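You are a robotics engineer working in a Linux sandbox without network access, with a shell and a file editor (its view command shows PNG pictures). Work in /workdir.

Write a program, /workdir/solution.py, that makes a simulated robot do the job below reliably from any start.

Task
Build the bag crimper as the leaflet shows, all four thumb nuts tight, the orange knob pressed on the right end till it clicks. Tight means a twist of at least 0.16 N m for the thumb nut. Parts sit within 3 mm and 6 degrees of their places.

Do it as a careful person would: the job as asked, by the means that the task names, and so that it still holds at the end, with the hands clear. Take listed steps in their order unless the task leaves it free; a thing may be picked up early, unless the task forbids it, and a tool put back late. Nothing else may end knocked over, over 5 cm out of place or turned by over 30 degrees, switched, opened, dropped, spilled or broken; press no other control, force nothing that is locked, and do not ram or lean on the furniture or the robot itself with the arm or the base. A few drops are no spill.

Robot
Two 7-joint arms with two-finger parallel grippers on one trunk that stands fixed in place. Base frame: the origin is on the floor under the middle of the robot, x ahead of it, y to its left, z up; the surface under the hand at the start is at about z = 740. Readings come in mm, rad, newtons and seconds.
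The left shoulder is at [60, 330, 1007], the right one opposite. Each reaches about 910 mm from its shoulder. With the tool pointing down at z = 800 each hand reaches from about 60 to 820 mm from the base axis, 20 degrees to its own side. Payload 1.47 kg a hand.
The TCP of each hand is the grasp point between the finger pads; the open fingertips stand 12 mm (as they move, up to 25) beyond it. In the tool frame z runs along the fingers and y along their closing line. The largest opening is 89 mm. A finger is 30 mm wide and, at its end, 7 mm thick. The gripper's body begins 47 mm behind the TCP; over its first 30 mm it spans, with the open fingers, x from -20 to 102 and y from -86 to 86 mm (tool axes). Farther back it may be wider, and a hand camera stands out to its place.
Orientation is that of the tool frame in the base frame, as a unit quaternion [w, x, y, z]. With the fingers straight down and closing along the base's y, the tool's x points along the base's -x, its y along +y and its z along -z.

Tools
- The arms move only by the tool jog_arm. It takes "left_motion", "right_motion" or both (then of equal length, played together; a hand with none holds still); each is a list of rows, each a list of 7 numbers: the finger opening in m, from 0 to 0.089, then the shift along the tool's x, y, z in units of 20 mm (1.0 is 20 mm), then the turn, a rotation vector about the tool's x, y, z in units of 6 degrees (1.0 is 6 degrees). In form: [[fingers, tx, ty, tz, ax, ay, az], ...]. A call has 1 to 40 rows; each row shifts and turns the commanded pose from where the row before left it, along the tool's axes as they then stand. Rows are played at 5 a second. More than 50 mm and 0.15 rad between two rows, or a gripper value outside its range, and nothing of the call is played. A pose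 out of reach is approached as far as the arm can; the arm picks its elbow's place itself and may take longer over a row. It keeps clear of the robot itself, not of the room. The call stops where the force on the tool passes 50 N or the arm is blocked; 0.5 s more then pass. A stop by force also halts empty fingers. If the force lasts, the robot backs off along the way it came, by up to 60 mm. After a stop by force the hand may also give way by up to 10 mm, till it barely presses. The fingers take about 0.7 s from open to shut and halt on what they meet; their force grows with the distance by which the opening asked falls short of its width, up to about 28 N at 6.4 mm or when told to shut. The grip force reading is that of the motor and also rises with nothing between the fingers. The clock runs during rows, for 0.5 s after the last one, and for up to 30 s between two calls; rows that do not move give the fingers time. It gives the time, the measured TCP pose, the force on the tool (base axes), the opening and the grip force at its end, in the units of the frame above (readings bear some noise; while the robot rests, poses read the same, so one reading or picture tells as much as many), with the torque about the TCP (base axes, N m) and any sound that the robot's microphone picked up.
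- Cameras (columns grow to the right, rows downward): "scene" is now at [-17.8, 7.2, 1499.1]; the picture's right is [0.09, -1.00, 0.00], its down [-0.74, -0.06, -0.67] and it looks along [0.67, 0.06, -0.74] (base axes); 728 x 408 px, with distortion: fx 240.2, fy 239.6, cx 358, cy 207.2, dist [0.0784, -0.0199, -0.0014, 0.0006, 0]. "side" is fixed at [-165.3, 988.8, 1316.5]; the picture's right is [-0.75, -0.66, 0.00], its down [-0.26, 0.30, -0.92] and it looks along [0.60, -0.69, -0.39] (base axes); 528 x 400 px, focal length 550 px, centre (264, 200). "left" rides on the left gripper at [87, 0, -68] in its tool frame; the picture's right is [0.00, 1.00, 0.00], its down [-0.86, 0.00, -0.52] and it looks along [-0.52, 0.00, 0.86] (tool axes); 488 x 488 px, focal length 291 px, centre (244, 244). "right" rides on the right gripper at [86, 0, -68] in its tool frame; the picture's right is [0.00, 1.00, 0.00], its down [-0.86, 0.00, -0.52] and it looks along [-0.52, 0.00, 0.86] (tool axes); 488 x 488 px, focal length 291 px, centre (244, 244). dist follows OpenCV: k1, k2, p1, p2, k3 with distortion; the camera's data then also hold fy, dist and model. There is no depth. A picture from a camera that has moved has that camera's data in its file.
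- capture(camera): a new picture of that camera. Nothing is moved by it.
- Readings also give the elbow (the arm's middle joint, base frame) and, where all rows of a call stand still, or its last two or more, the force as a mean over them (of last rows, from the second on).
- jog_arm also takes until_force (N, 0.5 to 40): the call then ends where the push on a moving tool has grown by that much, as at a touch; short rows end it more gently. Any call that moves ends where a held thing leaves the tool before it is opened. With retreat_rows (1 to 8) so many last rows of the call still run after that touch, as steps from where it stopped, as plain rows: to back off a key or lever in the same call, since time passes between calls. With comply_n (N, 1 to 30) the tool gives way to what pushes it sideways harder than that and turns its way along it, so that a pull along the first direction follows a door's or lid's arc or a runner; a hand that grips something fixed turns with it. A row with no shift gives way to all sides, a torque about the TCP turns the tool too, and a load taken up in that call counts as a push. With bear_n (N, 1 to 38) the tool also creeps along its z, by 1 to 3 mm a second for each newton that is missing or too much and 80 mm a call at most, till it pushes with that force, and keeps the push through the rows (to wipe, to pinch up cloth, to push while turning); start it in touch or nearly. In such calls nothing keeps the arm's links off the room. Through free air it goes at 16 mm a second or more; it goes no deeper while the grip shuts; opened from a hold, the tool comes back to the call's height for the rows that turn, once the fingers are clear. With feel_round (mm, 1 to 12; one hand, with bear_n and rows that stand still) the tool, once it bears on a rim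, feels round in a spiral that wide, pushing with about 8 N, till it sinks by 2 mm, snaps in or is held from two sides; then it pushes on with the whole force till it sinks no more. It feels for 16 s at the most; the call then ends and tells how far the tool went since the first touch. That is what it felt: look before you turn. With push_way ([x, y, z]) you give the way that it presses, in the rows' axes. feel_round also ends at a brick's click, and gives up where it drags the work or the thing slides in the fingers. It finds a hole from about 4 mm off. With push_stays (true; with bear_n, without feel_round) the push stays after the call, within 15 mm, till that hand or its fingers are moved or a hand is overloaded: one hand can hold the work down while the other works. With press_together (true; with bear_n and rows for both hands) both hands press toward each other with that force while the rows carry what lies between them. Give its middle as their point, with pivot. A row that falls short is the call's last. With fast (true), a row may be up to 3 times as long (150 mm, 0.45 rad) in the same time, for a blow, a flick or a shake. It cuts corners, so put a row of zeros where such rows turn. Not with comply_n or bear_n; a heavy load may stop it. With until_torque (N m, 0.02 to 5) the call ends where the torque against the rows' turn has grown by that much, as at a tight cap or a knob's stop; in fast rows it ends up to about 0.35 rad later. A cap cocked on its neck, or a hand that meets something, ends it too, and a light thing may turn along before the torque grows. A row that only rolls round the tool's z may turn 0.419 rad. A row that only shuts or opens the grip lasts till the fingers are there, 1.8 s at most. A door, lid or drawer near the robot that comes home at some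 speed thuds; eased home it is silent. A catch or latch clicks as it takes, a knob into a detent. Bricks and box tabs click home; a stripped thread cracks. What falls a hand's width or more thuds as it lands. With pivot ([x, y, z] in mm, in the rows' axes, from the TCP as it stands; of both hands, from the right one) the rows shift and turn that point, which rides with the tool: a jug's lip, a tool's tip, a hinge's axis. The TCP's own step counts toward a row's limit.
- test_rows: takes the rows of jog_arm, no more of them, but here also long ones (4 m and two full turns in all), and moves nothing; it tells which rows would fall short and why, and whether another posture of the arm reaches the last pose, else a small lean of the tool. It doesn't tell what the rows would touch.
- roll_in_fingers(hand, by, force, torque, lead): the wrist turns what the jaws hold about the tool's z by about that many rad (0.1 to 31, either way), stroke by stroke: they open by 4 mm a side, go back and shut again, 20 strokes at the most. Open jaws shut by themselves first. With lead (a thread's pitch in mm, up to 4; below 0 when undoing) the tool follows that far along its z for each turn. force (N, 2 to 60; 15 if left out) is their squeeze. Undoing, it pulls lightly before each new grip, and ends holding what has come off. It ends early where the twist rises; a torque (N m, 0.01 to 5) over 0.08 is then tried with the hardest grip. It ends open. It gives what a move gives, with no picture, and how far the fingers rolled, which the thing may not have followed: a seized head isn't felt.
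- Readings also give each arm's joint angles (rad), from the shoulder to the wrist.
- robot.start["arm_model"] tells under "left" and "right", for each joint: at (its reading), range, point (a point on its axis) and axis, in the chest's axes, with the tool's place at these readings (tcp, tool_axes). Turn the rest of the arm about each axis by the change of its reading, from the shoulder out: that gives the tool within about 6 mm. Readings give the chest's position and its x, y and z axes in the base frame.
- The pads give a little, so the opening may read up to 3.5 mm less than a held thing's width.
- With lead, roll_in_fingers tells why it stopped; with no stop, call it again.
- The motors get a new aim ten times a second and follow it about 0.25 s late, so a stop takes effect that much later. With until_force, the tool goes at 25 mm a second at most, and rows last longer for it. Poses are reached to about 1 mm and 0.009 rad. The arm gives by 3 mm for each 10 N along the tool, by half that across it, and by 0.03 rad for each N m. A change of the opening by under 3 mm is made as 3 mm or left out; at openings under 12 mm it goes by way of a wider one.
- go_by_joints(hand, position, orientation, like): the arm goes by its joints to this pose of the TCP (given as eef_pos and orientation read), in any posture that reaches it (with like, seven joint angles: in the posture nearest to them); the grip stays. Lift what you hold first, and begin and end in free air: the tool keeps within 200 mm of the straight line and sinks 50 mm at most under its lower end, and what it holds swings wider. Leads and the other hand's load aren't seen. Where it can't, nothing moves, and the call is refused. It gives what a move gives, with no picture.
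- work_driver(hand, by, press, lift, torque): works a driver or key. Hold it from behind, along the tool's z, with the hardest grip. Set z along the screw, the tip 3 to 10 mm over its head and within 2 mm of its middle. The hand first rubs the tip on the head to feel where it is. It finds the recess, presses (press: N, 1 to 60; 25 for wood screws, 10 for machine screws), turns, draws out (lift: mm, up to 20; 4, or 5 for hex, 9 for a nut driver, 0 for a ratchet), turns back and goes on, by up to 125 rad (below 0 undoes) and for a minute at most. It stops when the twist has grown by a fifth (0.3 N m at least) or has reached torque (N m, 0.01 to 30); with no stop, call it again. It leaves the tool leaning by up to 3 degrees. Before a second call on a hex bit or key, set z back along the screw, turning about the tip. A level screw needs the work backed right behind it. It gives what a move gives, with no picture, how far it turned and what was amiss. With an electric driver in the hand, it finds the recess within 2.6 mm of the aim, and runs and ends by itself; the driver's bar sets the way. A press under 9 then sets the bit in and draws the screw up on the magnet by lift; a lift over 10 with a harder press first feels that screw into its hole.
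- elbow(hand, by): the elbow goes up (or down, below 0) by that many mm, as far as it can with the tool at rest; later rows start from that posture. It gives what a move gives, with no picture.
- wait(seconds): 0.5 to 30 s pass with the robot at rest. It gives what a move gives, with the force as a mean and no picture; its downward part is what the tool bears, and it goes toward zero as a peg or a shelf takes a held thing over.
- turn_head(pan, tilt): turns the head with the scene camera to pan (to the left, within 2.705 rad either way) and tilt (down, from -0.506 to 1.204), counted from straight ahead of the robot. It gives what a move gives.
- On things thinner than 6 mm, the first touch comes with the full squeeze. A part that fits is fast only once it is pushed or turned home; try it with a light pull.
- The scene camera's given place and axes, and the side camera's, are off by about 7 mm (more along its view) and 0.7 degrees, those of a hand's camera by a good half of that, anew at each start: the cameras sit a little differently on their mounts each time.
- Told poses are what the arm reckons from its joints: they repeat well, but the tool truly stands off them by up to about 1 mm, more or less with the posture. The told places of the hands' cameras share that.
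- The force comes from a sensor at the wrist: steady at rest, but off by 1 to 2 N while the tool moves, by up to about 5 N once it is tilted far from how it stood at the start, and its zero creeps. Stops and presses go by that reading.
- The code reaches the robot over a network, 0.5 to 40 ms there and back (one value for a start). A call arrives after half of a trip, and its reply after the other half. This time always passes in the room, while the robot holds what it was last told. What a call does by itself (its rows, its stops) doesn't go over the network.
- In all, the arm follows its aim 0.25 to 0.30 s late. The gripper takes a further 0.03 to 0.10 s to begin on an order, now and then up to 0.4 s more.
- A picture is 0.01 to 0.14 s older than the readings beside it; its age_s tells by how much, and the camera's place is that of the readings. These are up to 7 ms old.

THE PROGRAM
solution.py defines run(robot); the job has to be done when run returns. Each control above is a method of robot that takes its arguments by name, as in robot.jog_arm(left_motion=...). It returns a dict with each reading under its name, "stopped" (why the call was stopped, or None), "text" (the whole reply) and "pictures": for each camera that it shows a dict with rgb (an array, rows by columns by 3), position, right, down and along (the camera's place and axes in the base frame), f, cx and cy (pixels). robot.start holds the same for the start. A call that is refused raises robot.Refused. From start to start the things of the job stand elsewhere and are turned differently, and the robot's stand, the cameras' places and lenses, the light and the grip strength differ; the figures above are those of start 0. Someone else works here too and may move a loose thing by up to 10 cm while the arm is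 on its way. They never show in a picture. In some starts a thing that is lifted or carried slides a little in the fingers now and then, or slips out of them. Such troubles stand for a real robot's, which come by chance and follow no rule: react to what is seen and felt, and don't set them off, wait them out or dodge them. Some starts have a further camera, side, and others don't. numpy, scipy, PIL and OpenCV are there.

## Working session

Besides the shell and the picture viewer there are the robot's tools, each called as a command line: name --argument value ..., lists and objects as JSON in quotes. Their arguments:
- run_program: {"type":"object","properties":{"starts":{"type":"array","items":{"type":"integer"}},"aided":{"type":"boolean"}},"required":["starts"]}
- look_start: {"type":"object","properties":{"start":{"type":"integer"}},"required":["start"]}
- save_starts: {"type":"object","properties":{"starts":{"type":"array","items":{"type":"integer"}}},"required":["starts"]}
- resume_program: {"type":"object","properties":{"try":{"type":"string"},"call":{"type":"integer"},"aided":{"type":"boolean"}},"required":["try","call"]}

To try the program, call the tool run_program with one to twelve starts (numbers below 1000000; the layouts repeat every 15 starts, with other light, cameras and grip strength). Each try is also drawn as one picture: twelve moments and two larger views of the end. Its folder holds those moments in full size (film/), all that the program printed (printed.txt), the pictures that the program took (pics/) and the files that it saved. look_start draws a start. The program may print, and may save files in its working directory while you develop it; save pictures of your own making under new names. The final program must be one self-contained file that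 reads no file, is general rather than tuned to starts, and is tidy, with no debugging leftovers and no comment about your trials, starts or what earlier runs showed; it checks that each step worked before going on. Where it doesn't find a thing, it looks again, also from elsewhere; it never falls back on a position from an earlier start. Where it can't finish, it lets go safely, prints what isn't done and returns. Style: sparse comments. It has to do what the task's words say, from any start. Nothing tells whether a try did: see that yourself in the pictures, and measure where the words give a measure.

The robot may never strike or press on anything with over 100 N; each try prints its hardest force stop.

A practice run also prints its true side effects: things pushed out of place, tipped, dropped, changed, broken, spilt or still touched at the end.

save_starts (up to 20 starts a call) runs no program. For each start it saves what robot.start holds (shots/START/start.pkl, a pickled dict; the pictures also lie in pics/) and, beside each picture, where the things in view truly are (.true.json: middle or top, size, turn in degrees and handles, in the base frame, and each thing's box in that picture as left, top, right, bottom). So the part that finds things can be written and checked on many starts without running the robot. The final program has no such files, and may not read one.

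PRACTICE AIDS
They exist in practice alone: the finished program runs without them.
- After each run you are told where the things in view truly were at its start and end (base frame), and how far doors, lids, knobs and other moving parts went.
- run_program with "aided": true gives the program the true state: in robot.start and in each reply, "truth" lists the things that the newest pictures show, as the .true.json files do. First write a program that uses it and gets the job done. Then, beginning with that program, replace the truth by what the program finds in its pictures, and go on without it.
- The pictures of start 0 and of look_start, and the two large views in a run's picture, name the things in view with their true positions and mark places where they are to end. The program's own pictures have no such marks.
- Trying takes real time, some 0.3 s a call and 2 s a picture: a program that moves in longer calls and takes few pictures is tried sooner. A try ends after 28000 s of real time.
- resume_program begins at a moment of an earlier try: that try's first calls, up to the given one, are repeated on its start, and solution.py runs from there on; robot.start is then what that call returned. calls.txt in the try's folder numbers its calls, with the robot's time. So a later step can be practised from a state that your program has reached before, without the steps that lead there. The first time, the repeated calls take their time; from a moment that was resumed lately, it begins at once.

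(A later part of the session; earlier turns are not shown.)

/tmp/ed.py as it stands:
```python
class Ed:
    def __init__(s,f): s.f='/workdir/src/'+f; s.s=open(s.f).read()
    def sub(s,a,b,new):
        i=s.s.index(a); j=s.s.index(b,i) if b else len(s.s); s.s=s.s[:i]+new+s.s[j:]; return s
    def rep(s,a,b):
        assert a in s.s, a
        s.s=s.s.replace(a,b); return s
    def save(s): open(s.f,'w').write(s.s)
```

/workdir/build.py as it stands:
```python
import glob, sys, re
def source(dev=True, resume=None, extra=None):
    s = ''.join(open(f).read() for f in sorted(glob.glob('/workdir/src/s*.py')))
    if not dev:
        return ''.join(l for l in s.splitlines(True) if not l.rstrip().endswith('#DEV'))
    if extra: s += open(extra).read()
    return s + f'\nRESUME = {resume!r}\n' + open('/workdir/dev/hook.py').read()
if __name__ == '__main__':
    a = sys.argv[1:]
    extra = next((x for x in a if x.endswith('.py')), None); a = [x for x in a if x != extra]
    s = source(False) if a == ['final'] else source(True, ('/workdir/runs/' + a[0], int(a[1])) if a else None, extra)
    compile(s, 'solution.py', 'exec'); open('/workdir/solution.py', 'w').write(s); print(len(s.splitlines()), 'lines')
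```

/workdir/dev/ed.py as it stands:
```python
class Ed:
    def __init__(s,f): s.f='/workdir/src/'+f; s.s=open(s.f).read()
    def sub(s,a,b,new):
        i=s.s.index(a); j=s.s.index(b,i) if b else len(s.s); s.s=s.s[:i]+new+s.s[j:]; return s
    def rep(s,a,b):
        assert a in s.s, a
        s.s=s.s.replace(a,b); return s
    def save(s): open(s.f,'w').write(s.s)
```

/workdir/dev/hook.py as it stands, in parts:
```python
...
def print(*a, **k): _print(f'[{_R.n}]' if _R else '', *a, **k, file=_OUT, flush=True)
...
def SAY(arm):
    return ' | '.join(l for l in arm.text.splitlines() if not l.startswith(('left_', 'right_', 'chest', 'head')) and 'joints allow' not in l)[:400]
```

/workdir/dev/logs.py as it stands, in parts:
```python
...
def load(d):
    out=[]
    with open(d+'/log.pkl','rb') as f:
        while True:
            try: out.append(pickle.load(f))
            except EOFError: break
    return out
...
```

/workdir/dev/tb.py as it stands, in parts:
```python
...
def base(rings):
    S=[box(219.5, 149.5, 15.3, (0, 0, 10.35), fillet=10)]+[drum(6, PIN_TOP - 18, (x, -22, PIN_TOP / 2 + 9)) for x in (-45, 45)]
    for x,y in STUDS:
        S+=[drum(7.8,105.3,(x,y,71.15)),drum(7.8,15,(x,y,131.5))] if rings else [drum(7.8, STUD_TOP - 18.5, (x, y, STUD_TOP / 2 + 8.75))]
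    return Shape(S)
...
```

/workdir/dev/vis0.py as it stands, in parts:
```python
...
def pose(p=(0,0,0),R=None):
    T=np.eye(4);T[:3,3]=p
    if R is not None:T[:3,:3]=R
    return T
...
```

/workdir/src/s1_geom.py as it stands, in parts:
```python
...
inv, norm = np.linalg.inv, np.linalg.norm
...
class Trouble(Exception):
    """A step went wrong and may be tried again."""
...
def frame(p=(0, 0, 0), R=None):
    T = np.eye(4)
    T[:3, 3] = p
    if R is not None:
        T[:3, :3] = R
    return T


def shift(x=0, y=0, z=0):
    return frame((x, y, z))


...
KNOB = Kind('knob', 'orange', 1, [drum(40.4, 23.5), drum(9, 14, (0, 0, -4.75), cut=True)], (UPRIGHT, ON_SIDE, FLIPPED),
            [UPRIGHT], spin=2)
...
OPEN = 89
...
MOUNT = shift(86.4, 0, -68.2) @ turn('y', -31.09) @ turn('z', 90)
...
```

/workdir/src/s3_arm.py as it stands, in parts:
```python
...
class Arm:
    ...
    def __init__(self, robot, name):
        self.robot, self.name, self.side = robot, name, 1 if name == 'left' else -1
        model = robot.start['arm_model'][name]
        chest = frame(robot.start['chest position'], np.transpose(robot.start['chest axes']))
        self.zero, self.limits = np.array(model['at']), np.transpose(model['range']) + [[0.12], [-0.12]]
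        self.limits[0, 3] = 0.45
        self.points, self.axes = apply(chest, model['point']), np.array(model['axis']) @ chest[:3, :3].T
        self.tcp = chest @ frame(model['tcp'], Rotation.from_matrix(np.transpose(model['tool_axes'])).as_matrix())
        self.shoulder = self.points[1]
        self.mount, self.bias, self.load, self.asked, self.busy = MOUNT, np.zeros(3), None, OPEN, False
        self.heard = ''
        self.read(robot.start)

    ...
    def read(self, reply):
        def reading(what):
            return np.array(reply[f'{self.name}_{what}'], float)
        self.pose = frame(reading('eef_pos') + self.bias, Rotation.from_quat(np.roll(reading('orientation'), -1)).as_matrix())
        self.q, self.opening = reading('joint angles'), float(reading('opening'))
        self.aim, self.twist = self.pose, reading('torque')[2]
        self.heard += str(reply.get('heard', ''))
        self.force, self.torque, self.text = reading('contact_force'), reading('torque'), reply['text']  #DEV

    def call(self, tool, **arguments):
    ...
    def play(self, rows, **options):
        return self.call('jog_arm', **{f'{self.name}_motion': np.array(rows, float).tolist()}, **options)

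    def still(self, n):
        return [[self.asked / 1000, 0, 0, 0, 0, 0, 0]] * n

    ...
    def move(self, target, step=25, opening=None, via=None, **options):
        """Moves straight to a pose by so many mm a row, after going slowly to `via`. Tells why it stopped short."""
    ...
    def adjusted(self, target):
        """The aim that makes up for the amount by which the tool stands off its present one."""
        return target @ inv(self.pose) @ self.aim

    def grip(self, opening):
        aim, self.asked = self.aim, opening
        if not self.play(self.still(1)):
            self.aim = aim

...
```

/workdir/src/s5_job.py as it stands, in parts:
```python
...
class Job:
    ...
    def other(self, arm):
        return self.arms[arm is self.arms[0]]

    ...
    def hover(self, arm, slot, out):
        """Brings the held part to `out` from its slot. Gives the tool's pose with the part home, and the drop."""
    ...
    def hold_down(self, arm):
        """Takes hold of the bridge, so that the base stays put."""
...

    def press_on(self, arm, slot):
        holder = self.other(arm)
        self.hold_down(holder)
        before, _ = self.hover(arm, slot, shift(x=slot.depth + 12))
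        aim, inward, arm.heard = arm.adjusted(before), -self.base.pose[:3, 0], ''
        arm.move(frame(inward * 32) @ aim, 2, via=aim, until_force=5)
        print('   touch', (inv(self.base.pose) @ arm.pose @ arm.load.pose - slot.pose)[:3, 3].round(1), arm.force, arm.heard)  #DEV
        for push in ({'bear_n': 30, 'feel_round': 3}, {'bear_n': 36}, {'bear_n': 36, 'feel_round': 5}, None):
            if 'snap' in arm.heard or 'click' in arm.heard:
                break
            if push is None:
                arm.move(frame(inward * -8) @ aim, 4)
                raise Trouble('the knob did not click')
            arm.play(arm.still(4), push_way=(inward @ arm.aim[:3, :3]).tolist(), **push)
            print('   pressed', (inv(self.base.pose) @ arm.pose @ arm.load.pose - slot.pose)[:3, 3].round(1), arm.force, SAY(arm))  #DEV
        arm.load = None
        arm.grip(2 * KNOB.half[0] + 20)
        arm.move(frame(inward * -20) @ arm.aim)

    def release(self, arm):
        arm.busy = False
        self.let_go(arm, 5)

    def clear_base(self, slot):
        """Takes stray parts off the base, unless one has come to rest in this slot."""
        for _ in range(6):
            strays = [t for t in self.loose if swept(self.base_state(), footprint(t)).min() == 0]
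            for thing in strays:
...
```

```bash
cd /workdir && cat > /tmp/e2.py <<'E'
from ed import Ed
Ed('s3_arm.py').rep('''        self.aim, self.twist = self.pose, reading('torque')[2]
        self.heard += str(reply.get('heard', ''))
        self.force, self.torque, self.text = reading('contact_force'), reading('torque'), reply['text']  #DEV
''','''        self.aim, self.force, self.twist = self.pose, reading('contact_force'), reading('torque')[2]
        self.clicked |= any(sound in str(reply.get('heard')) for sound in ('snap', 'click'))
        self.torque, self.text, self.heard = reading('torque'), reply['text'], reply.get('heard', '')  #DEV
''').rep('''        self.mount, self.bias, self.load, self.asked, self.busy = MOUNT, np.zeros(3), None, OPEN, False
        self.heard = \'\'
''','''        self.mount, self.bias, self.load, self.asked = MOUNT, np.zeros(3), None, OPEN
        self.busy = self.clicked = False
''').save()
e=Ed('s5_job.py')
e.sub("    def press_on(self, arm, slot):","    def release(self, arm):",'''    def press_on(self, arm, slot):
        self.hold_down(self.other(arm))
        before, _ = self.hover(arm, slot, shift(x=slot.depth + 12))
        aim, inward, arm.clicked = arm.adjusted(before), -self.base.pose[:3, 0], False

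        def on_axle():
            return (arm.pose - before)[:3, 3] @ inward > 19
        arm.move(frame(inward * 26) @ aim, 2, via=aim, until_force=5)
        print('   touch', (inv(self.base.pose) @ arm.pose @ arm.load.pose - slot.pose)[:3, 3].round(1), arm.force, arm.heard)  #DEV
        for _ in range(2):
            if not on_axle():
                arm.play(arm.still(2), bear_n=10, feel_round=4, push_way=(inward @ arm.aim[:3, :3]).tolist())
                print('   felt', (inv(self.base.pose) @ arm.pose @ arm.load.pose - slot.pose)[:3, 3].round(1), arm.force, SAY(arm))  #DEV
        for _ in range(9):
            if on_axle() and not arm.clicked and norm(arm.force) < 38:
                arm.move(frame(inward * 3) @ arm.aim, 1.6)
                print('   pressed', (inv(self.base.pose) @ arm.pose @ arm.load.pose - slot.pose)[:3, 3].round(1), arm.force, arm.heard)  #DEV
        arm.move(arm.pose)
        if arm.clicked:
            arm.load = None
            arm.grip(2 * KNOB.half[0] + 16)
        for _ in range(2):
            arm.move(arm.adjusted(before), 6)
        if not arm.clicked:
            raise Trouble('the knob did not click')

''').save()
E
PYTHONPATH=dev python /tmp/e2.py && python build.py
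```

```text
1719 lines
```

run_program --starts '[16,17,18,19,21,22,23,24,25,26,27,29]' --aided true

```text
start 16: the program ran to its end; ended at 1069 s after 602 calls; force stops 0; side effects: none; picture: runs/018_start16/film.png
truly, at the start (base frame, mm): crimper base middle [680.0, -117.0, 810.0], turned -78.0 degrees; feed block middle [509.0, -83.0, 762.0], turned -83.0 degrees; lower bearing middle [404.0, -94.0, 755.0], turned -134.0 degrees; lower bearing middle [883.0, 234.0, 755.0], turned 3.0 degrees; double bearing middle [694.0, 139.0, 755.0], turned -41.0 degrees; double bearing middle [559.0, 112.0, 755.0], turned 10.0 degrees; bearing cover middle [497.0, 356.0, 749.0], turned -81.0 degrees; bearing cover middle [331.0, 138.0, 749.0], turned 62.0 degrees; long axle roller middle [596.0, -307.0, 764.0], turned -89.0 degrees; pink roller middle [609.0, -369.0, 764.0], turned -89.0 degrees; spring sleeve middle [432.0, -3.0, 750.0], turned 127.0 degrees; spring sleeve middle [560.0, 222.0, 750.0], turned -140.0 degrees; spring sleeve middle [476.0, 218.0, 750.0], turned -17.0 degrees; spring sleeve middle [565.0, 350.0, 750.0], turned -98.0 degrees; crimper bridge middle [611.0, -553.0, 747.0], turned 2.0 degrees; thumb nut middle [616.0, 185.0, 748.0], turned -54.0 degrees
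truly, at the end (base frame, mm): crimper base middle [532.0, 16.0, 810.0], turned -73.0 degrees; feed block middle [510.0, 10.0, 780.0], turned -73.0 degrees; lower bearing middle [529.0, 104.0, 773.0], turned -73.0 degrees; lower bearing middle [577.0, -59.0, 773.0], turned -74.0 degrees; double bearing middle [578.0, -59.0, 803.0], turned -74.0 degrees; double bearing middle [529.0, 105.0, 803.0], turned 107.0 degrees; bearing cover middle [578.0, -59.0, 827.0], turned -74.0 degrees; bearing cover middle [529.0, 105.0, 827.0], turned 107.0 degrees; long axle roller middle [556.0, 13.0, 787.0], turned 16.0 degrees; pink roller middle [554.0, 22.0, 817.0], turned 17.0 degrees; spring sleeve middle [551.0, -68.0, 846.0], turned 129.0 degrees; spring sleeve middle [605.0, -50.0, 846.0], turned -142.0 degrees; spring sleeve middle [556.0, 112.0, 846.0], turned -31.0 degrees; spring sleeve middle [502.0, 97.0, 846.0], turned -128.0 degrees; crimper bridge middle [553.0, 23.0, 863.0], turned 106.0 degrees; thumb nut middle [556.0, 112.0, 879.0], turned 8.0 degrees
[600]    base fit 0.75 1194 [530.9  17.1 741.5] [0.03 0.03] -73.31
[600] The crimper is built.
[602] END sim 1069.5 real 4383 cpu 54

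start 17: the program ran to its end; ended at 1120 s after 617 calls; force stops 0; side effects: none; picture: runs/018_start17/film.png
truly, at the start (base frame, mm): crimper base middle [735.0, -137.0, 810.0], turned -86.0 degrees; feed block middle [543.0, -217.0, 762.0], turned 166.0 degrees; lower bearing middle [420.0, -93.0, 755.0], turned 126.0 degrees; lower bearing middle [428.0, 180.0, 755.0], turned 67.0 degrees; double bearing middle [592.0, -4.0, 755.0], turned 68.0 degrees; double bearing middle [377.0, 35.0, 755.0], turned -68.0 degrees; bearing cover middle [684.0, 115.0, 749.0], turned -123.0 degrees; bearing cover middle [590.0, 311.0, 749.0], turned -56.0 degrees; long axle roller middle [696.0, -303.0, 764.0], turned -79.0 degrees; pink roller middle [719.0, -362.0, 764.0], turned -79.0 degrees; spring sleeve middle [798.0, 56.0, 750.0], turned 113.0 degrees; spring sleeve middle [526.0, -64.0, 750.0], turned -69.0 degrees; spring sleeve middle [691.0, 36.0, 750.0], turned -33.0 degrees; spring sleeve middle [721.0, 300.0, 750.0], turned 16.0 degrees; crimper bridge middle [665.0, -566.0, 747.0], turned 55.0 degrees; thumb nut middle [588.0, 149.0, 748.0], turned -121.0 degrees
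truly, at the end (base frame, mm): crimper base middle [526.0, 17.0, 810.0], turned -75.0 degrees; feed block middle [505.0, 11.0, 780.0], turned -75.0 degrees; lower bearing middle [570.0, -59.0, 773.0], turned 105.0 degrees; lower bearing middle [526.0, 106.0, 773.0], turned 105.0 degrees; double bearing middle [526.0, 106.0, 803.0], turned 105.0 degrees; double bearing middle [570.0, -59.0, 803.0], turned -75.0 degrees; bearing cover middle [526.0, 106.0, 827.0], turned -75.0 degrees; bearing cover middle [570.0, -59.0, 827.0], turned -75.0 degrees; long axle roller middle [550.0, 13.0, 787.0], turned 15.0 degrees; pink roller middle [548.0, 22.0, 817.0], turned 15.0 degrees; spring sleeve middle [542.0, -67.0, 846.0], turned 36.0 degrees; spring sleeve middle [552.0, 113.0, 846.0], turned -57.0 degrees; spring sleeve middle [499.0, 98.0, 846.0], turned -53.0 degrees; spring sleeve middle [597.0, -52.0, 846.0], turned -7.0 degrees; crimper bridge middle [547.0, 22.0, 863.0], turned 105.0 degrees; thumb nut middle [553.0, 112.0, 879.0], turned -56.0 degrees
[615]    base fit 0.72 1188 [527.   17.4 739.4] [-0.18 -0.23] -75.05
[615] The crimper is built.
[617] END sim 1120.0 real 4649 cpu 63

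start 18: the program ran to its end; ended at 990 s after 516 calls; force stops 0; side effects: none; picture: runs/018_start18/film.png
truly, at the start (base frame, mm): crimper base middle [663.0, -195.0, 810.0], turned -100.0 degrees; feed block middle [400.0, -325.0, 762.0], turned -19.0 degrees; lower bearing middle [741.0, -11.0, 755.0], turned 156.0 degrees; lower bearing middle [415.0, 79.0, 755.0], turned -113.0 degrees; double bearing middle [563.0, 346.0, 755.0], turned 99.0 degrees; double bearing middle [670.0, 292.0, 755.0], turned -157.0 degrees; bearing cover middle [362.0, 209.0, 749.0], turned -86.0 degrees; bearing cover middle [776.0, 197.0, 749.0], turned 171.0 degrees; long axle roller middle [615.0, -360.0, 764.0], turned -90.0 degrees; pink roller middle [627.0, -422.0, 764.0], turned -90.0 degrees; spring sleeve middle [539.0, 187.0, 750.0], turned -168.0 degrees; spring sleeve middle [422.0, 17.0, 750.0], turned -95.0 degrees; spring sleeve middle [736.0, 93.0, 750.0], turned -104.0 degrees; spring sleeve middle [384.0, 170.0, 750.0], turned 174.0 degrees; crimper bridge middle [731.0, -568.0, 747.0], turned -101.0 degrees; thumb nut middle [634.0, 124.0, 748.0], turned -63.0 degrees
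truly, at the end (base frame, mm): crimper base middle [539.0, -26.0, 810.0], turned -113.0 degrees; feed block middle [518.0, -17.0, 780.0], turned 67.0 degrees; lower bearing middle [593.0, 44.0, 773.0], turned 67.0 degrees; lower bearing middle [526.0, -113.0, 773.0], turned -113.0 degrees; double bearing middle [592.0, 44.0, 803.0], turned 67.0 degrees; double bearing middle [526.0, -113.0, 803.0], turned -113.0 degrees; bearing cover middle [592.0, 44.0, 827.0], turned -113.0 degrees; bearing cover middle [526.0, -113.0, 827.0], turned -113.0 degrees; long axle roller middle [555.0, -44.0, 787.0], turned -23.0 degrees; pink roller middle [559.0, -34.0, 817.0], turned -23.0 degrees; spring sleeve middle [551.0, -124.0, 846.0], turned 168.0 degrees; spring sleeve middle [567.0, 55.0, 846.0], turned -72.0 degrees; spring sleeve middle [499.0, -102.0, 846.0], turned -126.0 degrees; spring sleeve middle [618.0, 33.0, 846.0], turned 179.0 degrees; crimper bridge middle [558.0, -35.0, 863.0], turned 67.0 degrees; thumb nut middle [551.0, -124.0, 879.0], turned -10.0 degrees
[514]    base fit 0.82 1189 [539.2 -25.6 740.1] [-0.17 -0.19] -112.98
[514] The crimper is built.
[516] END sim 989.6 real 3985 cpu 48

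start 19: the program ran to its end; ended at 200 s after 118 calls; force stops 0; side effects: none; picture: runs/018_start19/film.png
truly, at the start (base frame, mm): crimper base middle [699.0, -116.0, 810.0], turned -96.0 degrees; feed block middle [509.0, -224.0, 762.0], turned -122.0 degrees; lower bearing middle [442.0, 319.0, 755.0], turned 53.0 degrees; lower bearing middle [914.0, 173.0, 755.0], turned -3.0 degrees; double bearing middle [666.0, 356.0, 755.0], turned 70.0 degrees; double bearing middle [704.0, 74.0, 755.0], turned -128.0 degrees; bearing cover middle [611.0, 140.0, 749.0], turned 159.0 degrees; bearing cover middle [783.0, 56.0, 749.0], turned 33.0 degrees; long axle roller middle [703.0, -296.0, 764.0], turned -89.0 degrees; pink roller middle [716.0, -358.0, 764.0], turned -89.0 degrees; spring sleeve middle [427.0, -49.0, 750.0], turned -179.0 degrees; spring sleeve middle [510.0, 343.0, 750.0], turned 86.0 degrees; spring sleeve middle [756.0, 196.0, 750.0], turned 131.0 degrees; spring sleeve middle [534.0, 11.0, 750.0], turned -122.0 degrees; crimper bridge middle [708.0, -580.0, 747.0], turned 53.0 degrees; thumb nut middle [606.0, 247.0, 748.0], turned 118.0 degrees
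truly, at the end (base frame, mm): crimper base middle [538.0, 10.0, 810.0], turned -76.0 degrees; feed block middle [458.0, -230.0, 762.0], turned 180.0 degrees; lower bearing middle [539.0, 98.0, 773.0], turned 104.0 degrees; lower bearing middle [914.0, 173.0, 755.0], turned -3.0 degrees; double bearing middle [666.0, 356.0, 755.0], turned 70.0 degrees; double bearing middle [704.0, 74.0, 755.0], turned -128.0 degrees; bearing cover middle [535.0, 210.0, 749.0], turned 90.0 degrees; bearing cover middle [783.0, 56.0, 749.0], turned 33.0 degrees; long axle roller middle [703.0, -296.0, 764.0], turned -89.0 degrees; pink roller middle [716.0, -358.0, 764.0], turned -89.0 degrees; spring sleeve middle [427.0, -49.0, 750.0], turned -179.0 degrees; spring sleeve middle [510.0, 343.0, 750.0], turned 86.0 degrees; spring sleeve middle [756.0, 196.0, 750.0], turned 131.0 degrees; spring sleeve middle [440.0, -112.0, 750.0], turned -122.0 degrees; crimper bridge middle [708.0, -580.0, 747.0], turned 53.0 degrees; thumb nut middle [606.0, 247.0, 748.0], turned 118.0 degrees
[117] the lower bearing cannot be reached
[117] Stopped, since the lower bearing cannot be reached. Not done: lower bearing at 85, 22; long axle roller
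[118] END sim 199.7 real 405 cpu 28

start 21: the program ran to its end; ended at 1001 s after 538 calls; force stops 0; side effects: none; picture: runs/018_start21/film.png
truly, at the start (base frame, mm): crimper base middle [682.0, -126.0, 810.0], turned -91.0 degrees; feed block middle [531.0, -157.0, 762.0], turned 100.0 degrees; lower bearing middle [562.0, 20.0, 755.0], turned 148.0 degrees; lower bearing middle [697.0, 156.0, 755.0], turned -14.0 degrees; double bearing middle [708.0, 51.0, 755.0], turned 50.0 degrees; double bearing middle [610.0, 106.0, 755.0], turned -80.0 degrees; bearing cover middle [589.0, 410.0, 749.0], turned 172.0 degrees; bearing cover middle [373.0, 255.0, 749.0], turned 114.0 degrees; long axle roller middle [610.0, -305.0, 764.0], turned -80.0 degrees; pink roller middle [632.0, -364.0, 764.0], turned -80.0 degrees; spring sleeve middle [470.0, 227.0, 750.0], turned -75.0 degrees; spring sleeve middle [636.0, 29.0, 750.0], turned 114.0 degrees; spring sleeve middle [501.0, -22.0, 750.0], turned -17.0 degrees; spring sleeve middle [552.0, 203.0, 750.0], turned 6.0 degrees; crimper bridge middle [655.0, -530.0, 747.0], turned -106.0 degrees; thumb nut middle [569.0, 255.0, 748.0], turned -97.0 degrees
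truly, at the end (base frame, mm): crimper base middle [476.0, -61.0, 810.0], turned -85.0 degrees; feed block middle [453.0, -63.0, 780.0], turned 95.0 degrees; lower bearing middle [490.0, 26.0, 773.0], turned 95.0 degrees; lower bearing middle [505.0, -144.0, 773.0], turned 95.0 degrees; double bearing middle [505.0, -144.0, 803.0], turned 95.0 degrees; double bearing middle [490.0, 26.0, 803.0], turned -85.0 degrees; bearing cover middle [505.0, -144.0, 827.0], turned 95.0 degrees; bearing cover middle [490.0, 26.0, 827.0], turned 95.0 degrees; long axle roller middle [498.0, -69.0, 787.0], turned 5.0 degrees; pink roller middle [498.0, -60.0, 817.0], turned 5.0 degrees; spring sleeve middle [518.0, 28.0, 846.0], turned -104.0 degrees; spring sleeve middle [533.0, -142.0, 846.0], turned 90.0 degrees; spring sleeve middle [477.0, -147.0, 846.0], turned -14.0 degrees; spring sleeve middle [462.0, 23.0, 846.0], turned -13.0 degrees; crimper bridge middle [498.0, -60.0, 863.0], turned 95.0 degrees; thumb nut middle [518.0, 28.0, 879.0], turned -45.0 degrees
[536]    base fit 0.75 1197 [473.1 -61.2 739. ] [-0.23  0.01] -84.73
[536] The crimper is built.
[538] END sim 1001.3 real 4035 cpu 55

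start 22: the program ran to its end; ended at 1687 s after 970 calls; force stops 0; side effects: none; picture: runs/018_start22/film.png
truly, at the start (base frame, mm): crimper base middle [513.0, -125.0, 810.0], turned 1.0 degrees; feed block middle [438.0, -320.0, 762.0], turned 71.0 degrees; lower bearing middle [516.0, 34.0, 755.0], turned 17.0 degrees; lower bearing middle [683.0, -147.0, 755.0], turned -43.0 degrees; double bearing middle [595.0, 19.0, 755.0], turned -15.0 degrees; double bearing middle [647.0, 408.0, 755.0], turned 117.0 degrees; bearing cover middle [683.0, 76.0, 749.0], turned -133.0 degrees; bearing cover middle [518.0, 114.0, 749.0], turned 74.0 degrees; long axle roller middle [614.0, -288.0, 764.0], turned -69.0 degrees; pink roller middle [648.0, -341.0, 764.0], turned -69.0 degrees; spring sleeve middle [839.0, 84.0, 750.0], turned 111.0 degrees; spring sleeve middle [360.0, 168.0, 750.0], turned -54.0 degrees; spring sleeve middle [755.0, 179.0, 750.0], turned -143.0 degrees; spring sleeve middle [493.0, 277.0, 750.0], turned 173.0 degrees; crimper bridge middle [778.0, -500.0, 747.0], turned -149.0 degrees; thumb nut middle [589.0, 206.0, 748.0], turned 58.0 degrees
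truly, at the end (base frame, mm): crimper base middle [425.0, -78.0, 810.0], turned -76.0 degrees; feed block middle [403.0, -84.0, 780.0], turned 104.0 degrees; lower bearing middle [467.0, -156.0, 773.0], turned 104.0 degrees; lower bearing middle [427.0, 10.0, 773.0], turned -76.0 degrees; double bearing middle [467.0, -156.0, 803.0], turned -76.0 degrees; double bearing middle [427.0, 10.0, 803.0], turned 104.0 degrees; bearing cover middle [467.0, -155.0, 827.0], turned -76.0 degrees; bearing cover middle [427.0, 10.0, 827.0], turned 104.0 degrees; long axle roller middle [449.0, -83.0, 787.0], turned 14.0 degrees; pink roller middle [447.0, -74.0, 817.0], turned 14.0 degrees; spring sleeve middle [440.0, -163.0, 846.0], turned 97.0 degrees; spring sleeve middle [453.0, 17.0, 846.0], turned -69.0 degrees; spring sleeve middle [495.0, -149.0, 846.0], turned -156.0 degrees; spring sleeve middle [399.0, 3.0, 846.0], turned 125.0 degrees; crimper bridge middle [447.0, -73.0, 863.0], turned -76.0 degrees; thumb nut middle [454.0, 16.0, 879.0], turned 103.0 degrees
[968]    base fit 0.81 1193 [425.4 -77.1 741.9] [ 0.18 -0.05] -75.99
[968] The crimper is built.
[970] END sim 1687.3 real 5148 cpu 87

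start 23: the program ran to its end; ended at 1021 s after 543 calls; force stops 0; side effects: none; picture: runs/018_start23/film.png
truly, at the start (base frame, mm): crimper base middle [694.0, -91.0, 810.0], turned -89.0 degrees; feed block middle [712.0, 146.0, 762.0], turned -89.0 degrees; lower bearing middle [577.0, 67.0, 755.0], turned 69.0 degrees; lower bearing middle [363.0, 207.0, 755.0], turned -87.0 degrees; double bearing middle [632.0, 245.0, 755.0], turned 160.0 degrees; double bearing middle [516.0, 409.0, 755.0], turned -86.0 degrees; bearing cover middle [860.0, 291.0, 749.0], turned 97.0 degrees; bearing cover middle [503.0, 136.0, 749.0], turned 178.0 degrees; long axle roller middle [671.0, -264.0, 764.0], turned -78.0 degrees; pink roller middle [696.0, -322.0, 764.0], turned -78.0 degrees; spring sleeve middle [821.0, 183.0, 750.0], turned -119.0 degrees; spring sleeve middle [797.0, 330.0, 750.0], turned 83.0 degrees; spring sleeve middle [500.0, 337.0, 750.0], turned -11.0 degrees; spring sleeve middle [695.0, 422.0, 750.0], turned -58.0 degrees; crimper bridge middle [763.0, -489.0, 747.0], turned -168.0 degrees; thumb nut middle [740.0, 304.0, 748.0], turned -94.0 degrees
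truly, at the end (base frame, mm): crimper base middle [498.0, -43.0, 810.0], turned -84.0 degrees; feed block middle [476.0, -45.0, 780.0], turned -84.0 degrees; lower bearing middle [528.0, -126.0, 773.0], turned 96.0 degrees; lower bearing middle [512.0, 44.0, 773.0], turned -84.0 degrees; double bearing middle [529.0, -126.0, 803.0], turned 96.0 degrees; double bearing middle [512.0, 44.0, 803.0], turned -84.0 degrees; bearing cover middle [529.0, -126.0, 827.0], turned 96.0 degrees; bearing cover middle [512.0, 44.0, 827.0], turned 96.0 degrees; long axle roller middle [521.0, -51.0, 787.0], turned 6.0 degrees; pink roller middle [520.0, -42.0, 817.0], turned 6.0 degrees; spring sleeve middle [500.0, -128.0, 846.0], turned -151.0 degrees; spring sleeve middle [556.0, -123.0, 846.0], turned 59.0 degrees; spring sleeve middle [539.0, 47.0, 846.0], turned -45.0 degrees; spring sleeve middle [484.0, 41.0, 846.0], turned -107.0 degrees; crimper bridge middle [519.0, -41.0, 863.0], turned -84.0 degrees; thumb nut middle [483.0, 41.0, 879.0], turned -58.0 degrees
[541]    base fit 0.81 1192 [497.2 -43.5 740.5] [-0.04  0.09] -84.39
[541] The crimper is built.
[543] END sim 1020.6 real 4065 cpu 60

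start 24: the program ran to its end; ended at 995 s after 521 calls; force stops 0; side effects: none; picture: runs/018_start24/film.png
truly, at the start (base frame, mm): crimper base middle [626.0, -41.0, 810.0], turned -82.0 degrees; feed block middle [371.0, -272.0, 762.0], turned -11.0 degrees; lower bearing middle [428.0, -84.0, 755.0], turned -80.0 degrees; lower bearing middle [466.0, 106.0, 755.0], turned -124.0 degrees; double bearing middle [455.0, 295.0, 755.0], turned 176.0 degrees; double bearing middle [555.0, 132.0, 755.0], turned -175.0 degrees; bearing cover middle [538.0, 353.0, 749.0], turned 110.0 degrees; bearing cover middle [623.0, 426.0, 749.0], turned -172.0 degrees; long axle roller middle [636.0, -278.0, 764.0], turned -97.0 degrees; pink roller middle [640.0, -341.0, 764.0], turned -97.0 degrees; spring sleeve middle [448.0, 187.0, 750.0], turned 91.0 degrees; spring sleeve middle [410.0, -41.0, 750.0], turned 96.0 degrees; spring sleeve middle [492.0, 413.0, 750.0], turned 40.0 degrees; spring sleeve middle [733.0, 431.0, 750.0], turned -10.0 degrees; crimper bridge middle [834.0, -492.0, 747.0], turned 66.0 degrees; thumb nut middle [656.0, 147.0, 748.0], turned -119.0 degrees
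truly, at the end (base frame, mm): crimper base middle [487.0, -55.0, 810.0], turned -99.0 degrees; feed block middle [465.0, -52.0, 780.0], turned 81.0 degrees; lower bearing middle [496.0, -142.0, 773.0], turned -99.0 degrees; lower bearing middle [522.0, 26.0, 773.0], turned -99.0 degrees; double bearing middle [522.0, 26.0, 803.0], turned -99.0 degrees; double bearing middle [496.0, -142.0, 803.0], turned 81.0 degrees; bearing cover middle [522.0, 26.0, 827.0], turned 81.0 degrees; bearing cover middle [496.0, -142.0, 827.0], turned 81.0 degrees; long axle roller middle [507.0, -68.0, 787.0], turned -9.0 degrees; pink roller middle [509.0, -59.0, 817.0], turned -9.0 degrees; spring sleeve middle [524.0, -147.0, 846.0], turned 45.0 degrees; spring sleeve middle [550.0, 22.0, 846.0], turned 106.0 degrees; spring sleeve middle [494.0, 31.0, 846.0], turned -15.0 degrees; spring sleeve middle [468.0, -138.0, 846.0], turned -77.0 degrees; crimper bridge middle [509.0, -59.0, 863.0], turned 81.0 degrees; thumb nut middle [523.0, -146.0, 879.0], turned -69.0 degrees
[519]    base fit 0.72 1187 [486.4 -53.7 741.3] [0.1  0.21] -98.71
[519] The crimper is built.
[521] END sim 994.8 real 3884 cpu 55

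start 25: the program ran to its end; ended at 1075 s after 568 calls; force stops 0; side effects: none; picture: runs/018_start25/film.png
truly, at the start (base frame, mm): crimper base middle [642.0, -245.0, 810.0], turned -101.0 degrees; feed block middle [545.0, 16.0, 762.0], turned -108.0 degrees; lower bearing middle [575.0, -90.0, 755.0], turned -98.0 degrees; lower bearing middle [409.0, -130.0, 755.0], turned 50.0 degrees; double bearing middle [587.0, 215.0, 755.0], turned -163.0 degrees; double bearing middle [807.0, 103.0, 755.0], turned 82.0 degrees; bearing cover middle [511.0, 195.0, 749.0], turned 164.0 degrees; bearing cover middle [894.0, 91.0, 749.0], turned 176.0 degrees; long axle roller middle [608.0, -419.0, 764.0], turned -88.0 degrees; pink roller middle [622.0, -481.0, 764.0], turned -88.0 degrees; spring sleeve middle [723.0, 155.0, 750.0], turned -89.0 degrees; spring sleeve middle [560.0, 130.0, 750.0], turned 38.0 degrees; spring sleeve middle [409.0, -47.0, 750.0], turned -126.0 degrees; spring sleeve middle [633.0, -12.0, 750.0], turned 107.0 degrees; crimper bridge middle [606.0, -648.0, 747.0], turned 37.0 degrees; thumb nut middle [641.0, 103.0, 748.0], turned -88.0 degrees
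truly, at the end (base frame, mm): crimper base middle [526.0, -13.0, 810.0], turned -100.0 degrees; feed block middle [504.0, -9.0, 780.0], turned 80.0 degrees; lower bearing middle [563.0, 67.0, 773.0], turned -100.0 degrees; lower bearing middle [532.0, -101.0, 773.0], turned 80.0 degrees; double bearing middle [563.0, 67.0, 803.0], turned -100.0 degrees; double bearing middle [532.0, -101.0, 803.0], turned 80.0 degrees; bearing cover middle [563.0, 67.0, 827.0], turned 80.0 degrees; bearing cover middle [532.0, -101.0, 827.0], turned -100.0 degrees; long axle roller middle [546.0, -27.0, 787.0], turned -10.0 degrees; pink roller middle [548.0, -18.0, 817.0], turned -10.0 degrees; spring sleeve middle [504.0, -96.0, 846.0], turned -110.0 degrees; spring sleeve middle [560.0, -106.0, 846.0], turned 14.0 degrees; spring sleeve middle [535.0, 72.0, 846.0], turned -138.0 degrees; spring sleeve middle [590.0, 62.0, 846.0], turned 110.0 degrees; crimper bridge middle [547.0, -16.0, 863.0], turned 80.0 degrees; thumb nut middle [535.0, 72.0, 879.0], turned 81.0 degrees
[566]    base fit 0.76 1194 [525.7 -11.9 740.9] [ 0.01 -0.22] -100.39
[566] The crimper is built.
[568] END sim 1074.6 real 4256 cpu 56

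start 26: the program ran to its end; ended at 1243 s after 727 calls; force stops 0; side effects: press knob is still touched; picture: runs/018_start26/film.png
truly, at the start (base frame, mm): crimper base middle [636.0, -138.0, 810.0], turned 84.0 degrees; feed block middle [420.0, -97.0, 762.0], turned -143.0 degrees; lower bearing middle [440.0, -6.0, 755.0], turned 98.0 degrees; lower bearing middle [755.0, 12.0, 755.0], turned 177.0 degrees; double bearing middle [490.0, 328.0, 755.0], turned 138.0 degrees; double bearing middle [709.0, 301.0, 755.0], turned 162.0 degrees; bearing cover middle [586.0, 282.0, 749.0], turned -129.0 degrees; bearing cover middle [612.0, 148.0, 749.0], turned 85.0 degrees; long axle roller middle [601.0, -319.0, 764.0], turned -104.0 degrees; pink roller middle [599.0, -383.0, 764.0], turned -104.0 degrees; spring sleeve middle [393.0, 135.0, 750.0], turned -144.0 degrees; spring sleeve middle [509.0, 240.0, 750.0], turned -89.0 degrees; spring sleeve middle [499.0, 108.0, 750.0], turned 27.0 degrees; spring sleeve middle [768.0, 224.0, 750.0], turned -150.0 degrees; crimper bridge middle [824.0, -510.0, 747.0], turned 147.0 degrees; thumb nut middle [708.0, 97.0, 748.0], turned -56.0 degrees
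truly, at the end (base frame, mm): crimper base middle [534.0, -29.0, 810.0], turned 103.0 degrees; feed block middle [556.0, -23.0, 780.0], turned -77.0 degrees; lower bearing middle [532.0, -116.0, 773.0], turned 103.0 degrees; lower bearing middle [493.0, 49.0, 773.0], turned 103.0 degrees; double bearing middle [493.0, 49.0, 803.0], turned 103.0 degrees; double bearing middle [532.0, -116.0, 803.0], turned 103.0 degrees; bearing cover middle [493.0, 49.0, 827.0], turned -77.0 degrees; bearing cover middle [532.0, -116.0, 827.0], turned 103.0 degrees; long axle roller middle [510.0, -21.0, 787.0], turned -167.0 degrees; pink roller middle [513.0, -33.0, 817.0], turned 13.0 degrees; spring sleeve middle [505.0, -123.0, 846.0], turned -160.0 degrees; spring sleeve middle [560.0, -110.0, 846.0], turned -117.0 degrees; spring sleeve middle [466.0, 42.0, 846.0], turned -7.0 degrees; spring sleeve middle [520.0, 55.0, 846.0], turned -167.0 degrees; crimper bridge middle [513.0, -33.0, 863.0], turned -77.0 degrees; thumb nut middle [466.0, 43.0, 879.0], turned 125.0 degrees
[725]    swing refused
[727] go_by_joints was refused: refused: it found no way there; nothing moved
[727] END sim 1243.0 real 4238 cpu 72

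start 27: the program ran to its end; ended at 1108 s after 580 calls; force stops 0; side effects: none; picture: runs/018_start27/film.png
truly, at the start (base frame, mm): crimper base middle [699.0, -117.0, 810.0], turned -85.0 degrees; feed block middle [461.0, -231.0, 762.0], turned -19.0 degrees; lower bearing middle [557.0, -66.0, 755.0], turned 102.0 degrees; lower bearing middle [547.0, -16.0, 755.0], turned -100.0 degrees; double bearing middle [474.0, -111.0, 755.0], turned 164.0 degrees; double bearing middle [857.0, 280.0, 755.0], turned 38.0 degrees; bearing cover middle [761.0, 95.0, 749.0], turned 59.0 degrees; bearing cover middle [474.0, 41.0, 749.0], turned -70.0 degrees; long axle roller middle [645.0, -355.0, 764.0], turned -99.0 degrees; pink roller middle [648.0, -418.0, 764.0], turned -99.0 degrees; spring sleeve middle [612.0, 126.0, 750.0], turned -155.0 degrees; spring sleeve middle [398.0, 94.0, 750.0], turned 109.0 degrees; spring sleeve middle [457.0, 228.0, 750.0], turned -125.0 degrees; spring sleeve middle [578.0, 36.0, 750.0], turned 53.0 degrees; crimper bridge middle [875.0, -498.0, 747.0], turned 164.0 degrees; thumb nut middle [513.0, 179.0, 748.0], turned -31.0 degrees
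truly, at the end (base frame, mm): crimper base middle [529.0, 2.0, 810.0], turned -82.0 degrees; feed block middle [507.0, 0.0, 780.0], turned 98.0 degrees; lower bearing middle [539.0, 90.0, 773.0], turned 98.0 degrees; lower bearing middle [563.0, -79.0, 773.0], turned -82.0 degrees; double bearing middle [539.0, 90.0, 803.0], turned 98.0 degrees; double bearing middle [562.0, -78.0, 803.0], turned 98.0 degrees; bearing cover middle [562.0, -78.0, 827.0], turned 98.0 degrees; bearing cover middle [539.0, 90.0, 827.0], turned -82.0 degrees; long axle roller middle [552.0, -4.0, 787.0], turned 8.0 degrees; pink roller middle [551.0, 5.0, 817.0], turned 8.0 degrees; spring sleeve middle [590.0, -75.0, 846.0], turned 169.0 degrees; spring sleeve middle [510.0, 86.0, 846.0], turned 117.0 degrees; spring sleeve middle [566.0, 94.0, 846.0], turned -131.0 degrees; spring sleeve middle [534.0, -83.0, 846.0], turned 32.0 degrees; crimper bridge middle [550.0, 6.0, 863.0], turned -82.0 degrees; thumb nut middle [566.0, 94.0, 879.0], turned 38.0 degrees
[578]    base fit 0.78 1198 [527.8   4.5 741.4] [0.13 0.16] -81.86
[578] The crimper is built.
[580] END sim 1108.0 real 4388 cpu 55

start 29: the program ran to its end; ended at 1164 s after 648 calls; force stops 0; side effects: none; picture: runs/018_start29/film.png
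truly, at the start (base frame, mm): crimper base middle [659.0, -206.0, 810.0], turned -90.0 degrees; feed block middle [507.0, -267.0, 762.0], turned 96.0 degrees; lower bearing middle [414.0, -318.0, 755.0], turned 139.0 degrees; lower bearing middle [795.0, 92.0, 755.0], turned -169.0 degrees; double bearing middle [564.0, 146.0, 755.0], turned -119.0 degrees; double bearing middle [765.0, -174.0, 755.0], turned -1.0 degrees; bearing cover middle [450.0, -148.0, 749.0], turned -104.0 degrees; bearing cover middle [300.0, -88.0, 749.0], turned -61.0 degrees; long axle roller middle [562.0, -424.0, 764.0], turned -71.0 degrees; pink roller middle [594.0, -479.0, 764.0], turned -71.0 degrees; spring sleeve middle [530.0, -162.0, 750.0], turned -133.0 degrees; spring sleeve middle [656.0, -45.0, 750.0], turned 21.0 degrees; spring sleeve middle [488.0, -91.0, 750.0], turned -2.0 degrees; spring sleeve middle [597.0, 64.0, 750.0], turned -67.0 degrees; crimper bridge middle [709.0, -652.0, 747.0], turned -98.0 degrees; thumb nut middle [673.0, 48.0, 748.0], turned -126.0 degrees
truly, at the end (base frame, mm): crimper base middle [516.0, -15.0, 810.0], turned -89.0 degrees; feed block middle [494.0, -16.0, 780.0], turned 91.0 degrees; lower bearing middle [537.0, 71.0, 773.0], turned 91.0 degrees; lower bearing middle [541.0, -99.0, 773.0], turned -89.0 degrees; double bearing middle [536.0, 71.0, 803.0], turned -89.0 degrees; double bearing middle [541.0, -100.0, 803.0], turned -89.0 degrees; bearing cover middle [541.0, -100.0, 827.0], turned -88.0 degrees; bearing cover middle [536.0, 71.0, 827.0], turned -89.0 degrees; long axle roller middle [539.0, -25.0, 787.0], turned 1.0 degrees; pink roller middle [539.0, -15.0, 817.0], turned 1.0 degrees; spring sleeve middle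 [565.0, 71.0, 846.0], turned -119.0 degrees; spring sleeve middle [569.0, -99.0, 846.0], turned 24.0 degrees; spring sleeve middle [509.0, 70.0, 846.0], turned 25.0 degrees; spring sleeve middle [513.0, -101.0, 846.0], turned -93.0 degrees; crimper bridge middle [538.0, -14.0, 863.0], turned 92.0 degrees; thumb nut middle [508.0, 70.0, 879.0], turned -45.0 degrees
[646]    base fit 0.78 1203 [517.  -15.4 739.7] [-0.08 -0.11] -88.58
[646] The crimper is built.
[648] END sim 1163.7 real 4075 cpu 66
```

```bash
cd /workdir; for s in 16 17 18 21 22 23 24 25 27 29; do echo "== $s"; grep -E "^\[[0-9]+\] [a-z]|SLIP|stuck|lost|maybe|not tight|hidden|not fitted|refused|via mid" runs/018_start$s/dev.txt | grep -v -E "mount|table|leaflet" | cut -c1-95 | head -24; done
```

```text
== 16
[180] the double bearing at 85, 22 does not sit right
[556] the knob did not click
== 17
[18]    maybe base [ 735. -137.  740.] -86 [ 0. -0.  1.] 0.78
[22]    maybe double bearing [377.  36. 755.] 22 [-0. -0.  1.] 0.78
[569] the knob did not click
== 18
== 21
[18]    maybe base [ 681. -127.  740.] -91 [ 0. -0.  1.] 0.79
[190]    lost pink roller [ 672. -356.  764.] 0.49
== 22
[30]    SLIP go_by_joints [ 411. -377.  973.] 0.0 stopped (right hand): the held thing left the
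[30] the feed block slipped out
[186]    SLIP jog_arm [ 413. -371.  883.] 0.0 stopped in row 8 (right hand): the held thing lef
[186] the feed block slipped out
[444]    SLIP go_by_joints [ 466. -149.  954.] 0.0 stopped (left hand): the held thing left the
[444] the thumb nut slipped out
[447]    maybe thumb nut [544. -55. 745.] 0 [ 0.  0. -1.] 0.77
[464]    swing refused
[531] the thumb nut could not be picked up
[606] the thumb nut could not be picked up
[681] the thumb nut could not be picked up
[753]    SLIP jog_arm [568. -52. 860.] 0.0 stopped in row 4 (right hand): the held thing left t
[753] the thumb nut slipped out
[812]    load not fitted 0.55
[829] the thumb nut could not be picked up
[894] the thumb nut could not be picked up
== 23
== 24
[18]    maybe base [627. -40. 740.] -82 [-0.  0.  1.] 0.75
[18]    maybe base [628. -40. 740.] -82 [-0.  0.  1.] 0.79
[22]    maybe spring sleeve [731. 430. 750.] 0 [0. 0. 1.] 0.79
[40]    SLIP jog_arm [428. -84. 960.] 0.0 stopped in row 11 (right hand): the held thing left t
[40] the lower bearing slipped out
[102]    swing refused
[240]    SLIP jog_arm [447. 189. 953.] 0.0 stopped in row 11 (left hand): the held thing left t
[240] the spring sleeve slipped out
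[243]    maybe spring sleeve [255. 221. 750.] 0 [0. 0. 1.] 0.71
[313]    load not fitted 0.36
== 25
[18]    maybe base [ 636. -250.  740.] -102 [0. 0. 1.] 0.69
[214] the bearing cover is not between the pads
[218]    lost bearing cover [511. 195. 749.] 0
== 27
== 29
[22]    maybe thumb nut [673.  46. 750.] 0 [ 0. -0.  1.] 0.79
[234] no double bearing was found
```

```bash
cd /workdir && grep -E "leaflet|table" runs/018_start19/dev.txt; tail -22 runs/018_start19/dev.txt | head -12 | cut -c1-120; echo; grep -A200 -m1 "SLOT knob" runs/018_start26/dev.txt | grep -v "base fit" | cut -c1-150 | head -48
```

```text
[18] table [ 245. -100.  740.] [560. 470. 740.] [ 560. -730.  740.]
[22] leaflet 195 [904. -98. 848.] [ 0.86  0.02 -0.51] -228 197
[99]    stuck lower bearing [917. 173. 755.] [-0. -0.  1.] 2
[99] the lower bearing cannot be reached
[102] SLOT lower bearing at 85, 22
[102]    stuck lower bearing [917. 173. 755.] [-0. -0.  1.] 3
[102] the lower bearing cannot be reached
[105] SLOT lower bearing at 85, 22
[105]    stuck lower bearing [917. 173. 755.] [ 0. -0.  1.] 4
[105] the lower bearing cannot be reached
[108] SLOT lower bearing at 85, 22
[108]    stuck lower bearing [917. 173. 755.] [ 0. -0.  1.] 5
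[108] the lower bearing cannot be reached
[111] SLOT lower bearing at 85, 22

[673] SLOT knob at 120, 22
[676]  take right knob [ 531. -483.  752.] slant 60 open 64.4 load [-8.2  0.  19. ]
[686] a pose is out of reach
[691]    load 0.69 0.69 change [-0.8 -0.   0.4] [0.  0.3 0. ] open 41.6
[691]  set down knob [339. -10. 752.] [-0.  0.  1.] slant 60
[693]    swing refused
[695] go_by_joints was refused: refused: it found no way there; nothing moved
[696]    load 0.71 0.71 change [-0.2 -0.1  0. ] [-0.   0.1 -0. ] open 41.6
[696]  set down knob [339. -10. 752.] [-0. -0.  1.] slant 60
[697]    swing refused
[699] go_by_joints was refused: refused: it found no way there; nothing moved
[700]    load 0.73 0.73 change [-0.  -0.   0.1] [-0.   0.1 -0. ] open 41.6
[700]  set down knob [339. -10. 752.] [-0.  0.  1.] slant 60
[701]    swing refused
[703] go_by_joints was refused: refused: it found no way there; nothing moved
[704]    load 0.75 0.75 change [-0.  -0.  -0.1] [-0.  -0.1 -0. ] open 41.6
[704]  set down knob [339. -10. 752.] [ 0. -0.  1.] slant 60
[705]    swing refused
[707] go_by_joints was refused: refused: it found no way there; nothing moved
[708]    load 0.68 0.68 change [-0.4 -0.1 -0.1] [-0.  0. -0.] open 41.6
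[708]  set down knob [339. -10. 752.] [0. 0. 1.] slant 60
[709]    swing refused
[711] go_by_joints was refused: refused: it found no way there; nothing moved
[712]    load 0.66 0.66 change [-0.  -0.1  0. ] [-0.  0. -0.] open 41.6
[712]  set down knob [339. -10. 752.] [0. 0. 1.] slant 60
[713]    swing refused
[715] go_by_joints was refused: refused: it found no way there; nothing moved
[716]    load 0.67 0.67 change [ 0. -0. -0.] [-0.  -0.1 -0. ] open 41.6
[716]  set down knob [339. -10. 752.] [-0.  0.  1.] slant 60
[717]    swing refused
[719] go_by_joints was refused: refused: it found no way there; nothing moved
[719] Stopped, since go_by_joints was refused: refused: it found no way there; nothing moved. Not done: knob at 120, 22
[720]    load 0.61 0.61 change [-0.1  0.  -0. ] [0. 0. 0.] open 41.6
[720]  set down knob [339. -10. 752.] [ 0. -0.  1.] slant 60
[721]    swing refused
[723] go_by_joints was refused: refused: it found no way there; nothing moved
[724]    load 0.67 0.67 change [-0.1  0.1 -0. ] [ 0.  -0.2  0. ] open 41.6
[724]  set down knob [339. -10. 752.] [0. 0. 1.] slant 60
[725]    swing refused
[727] go_by_joints was refused: refused: it found no way there; nothing moved
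[727] END sim 1243.0 real 4238 cpu 72
```

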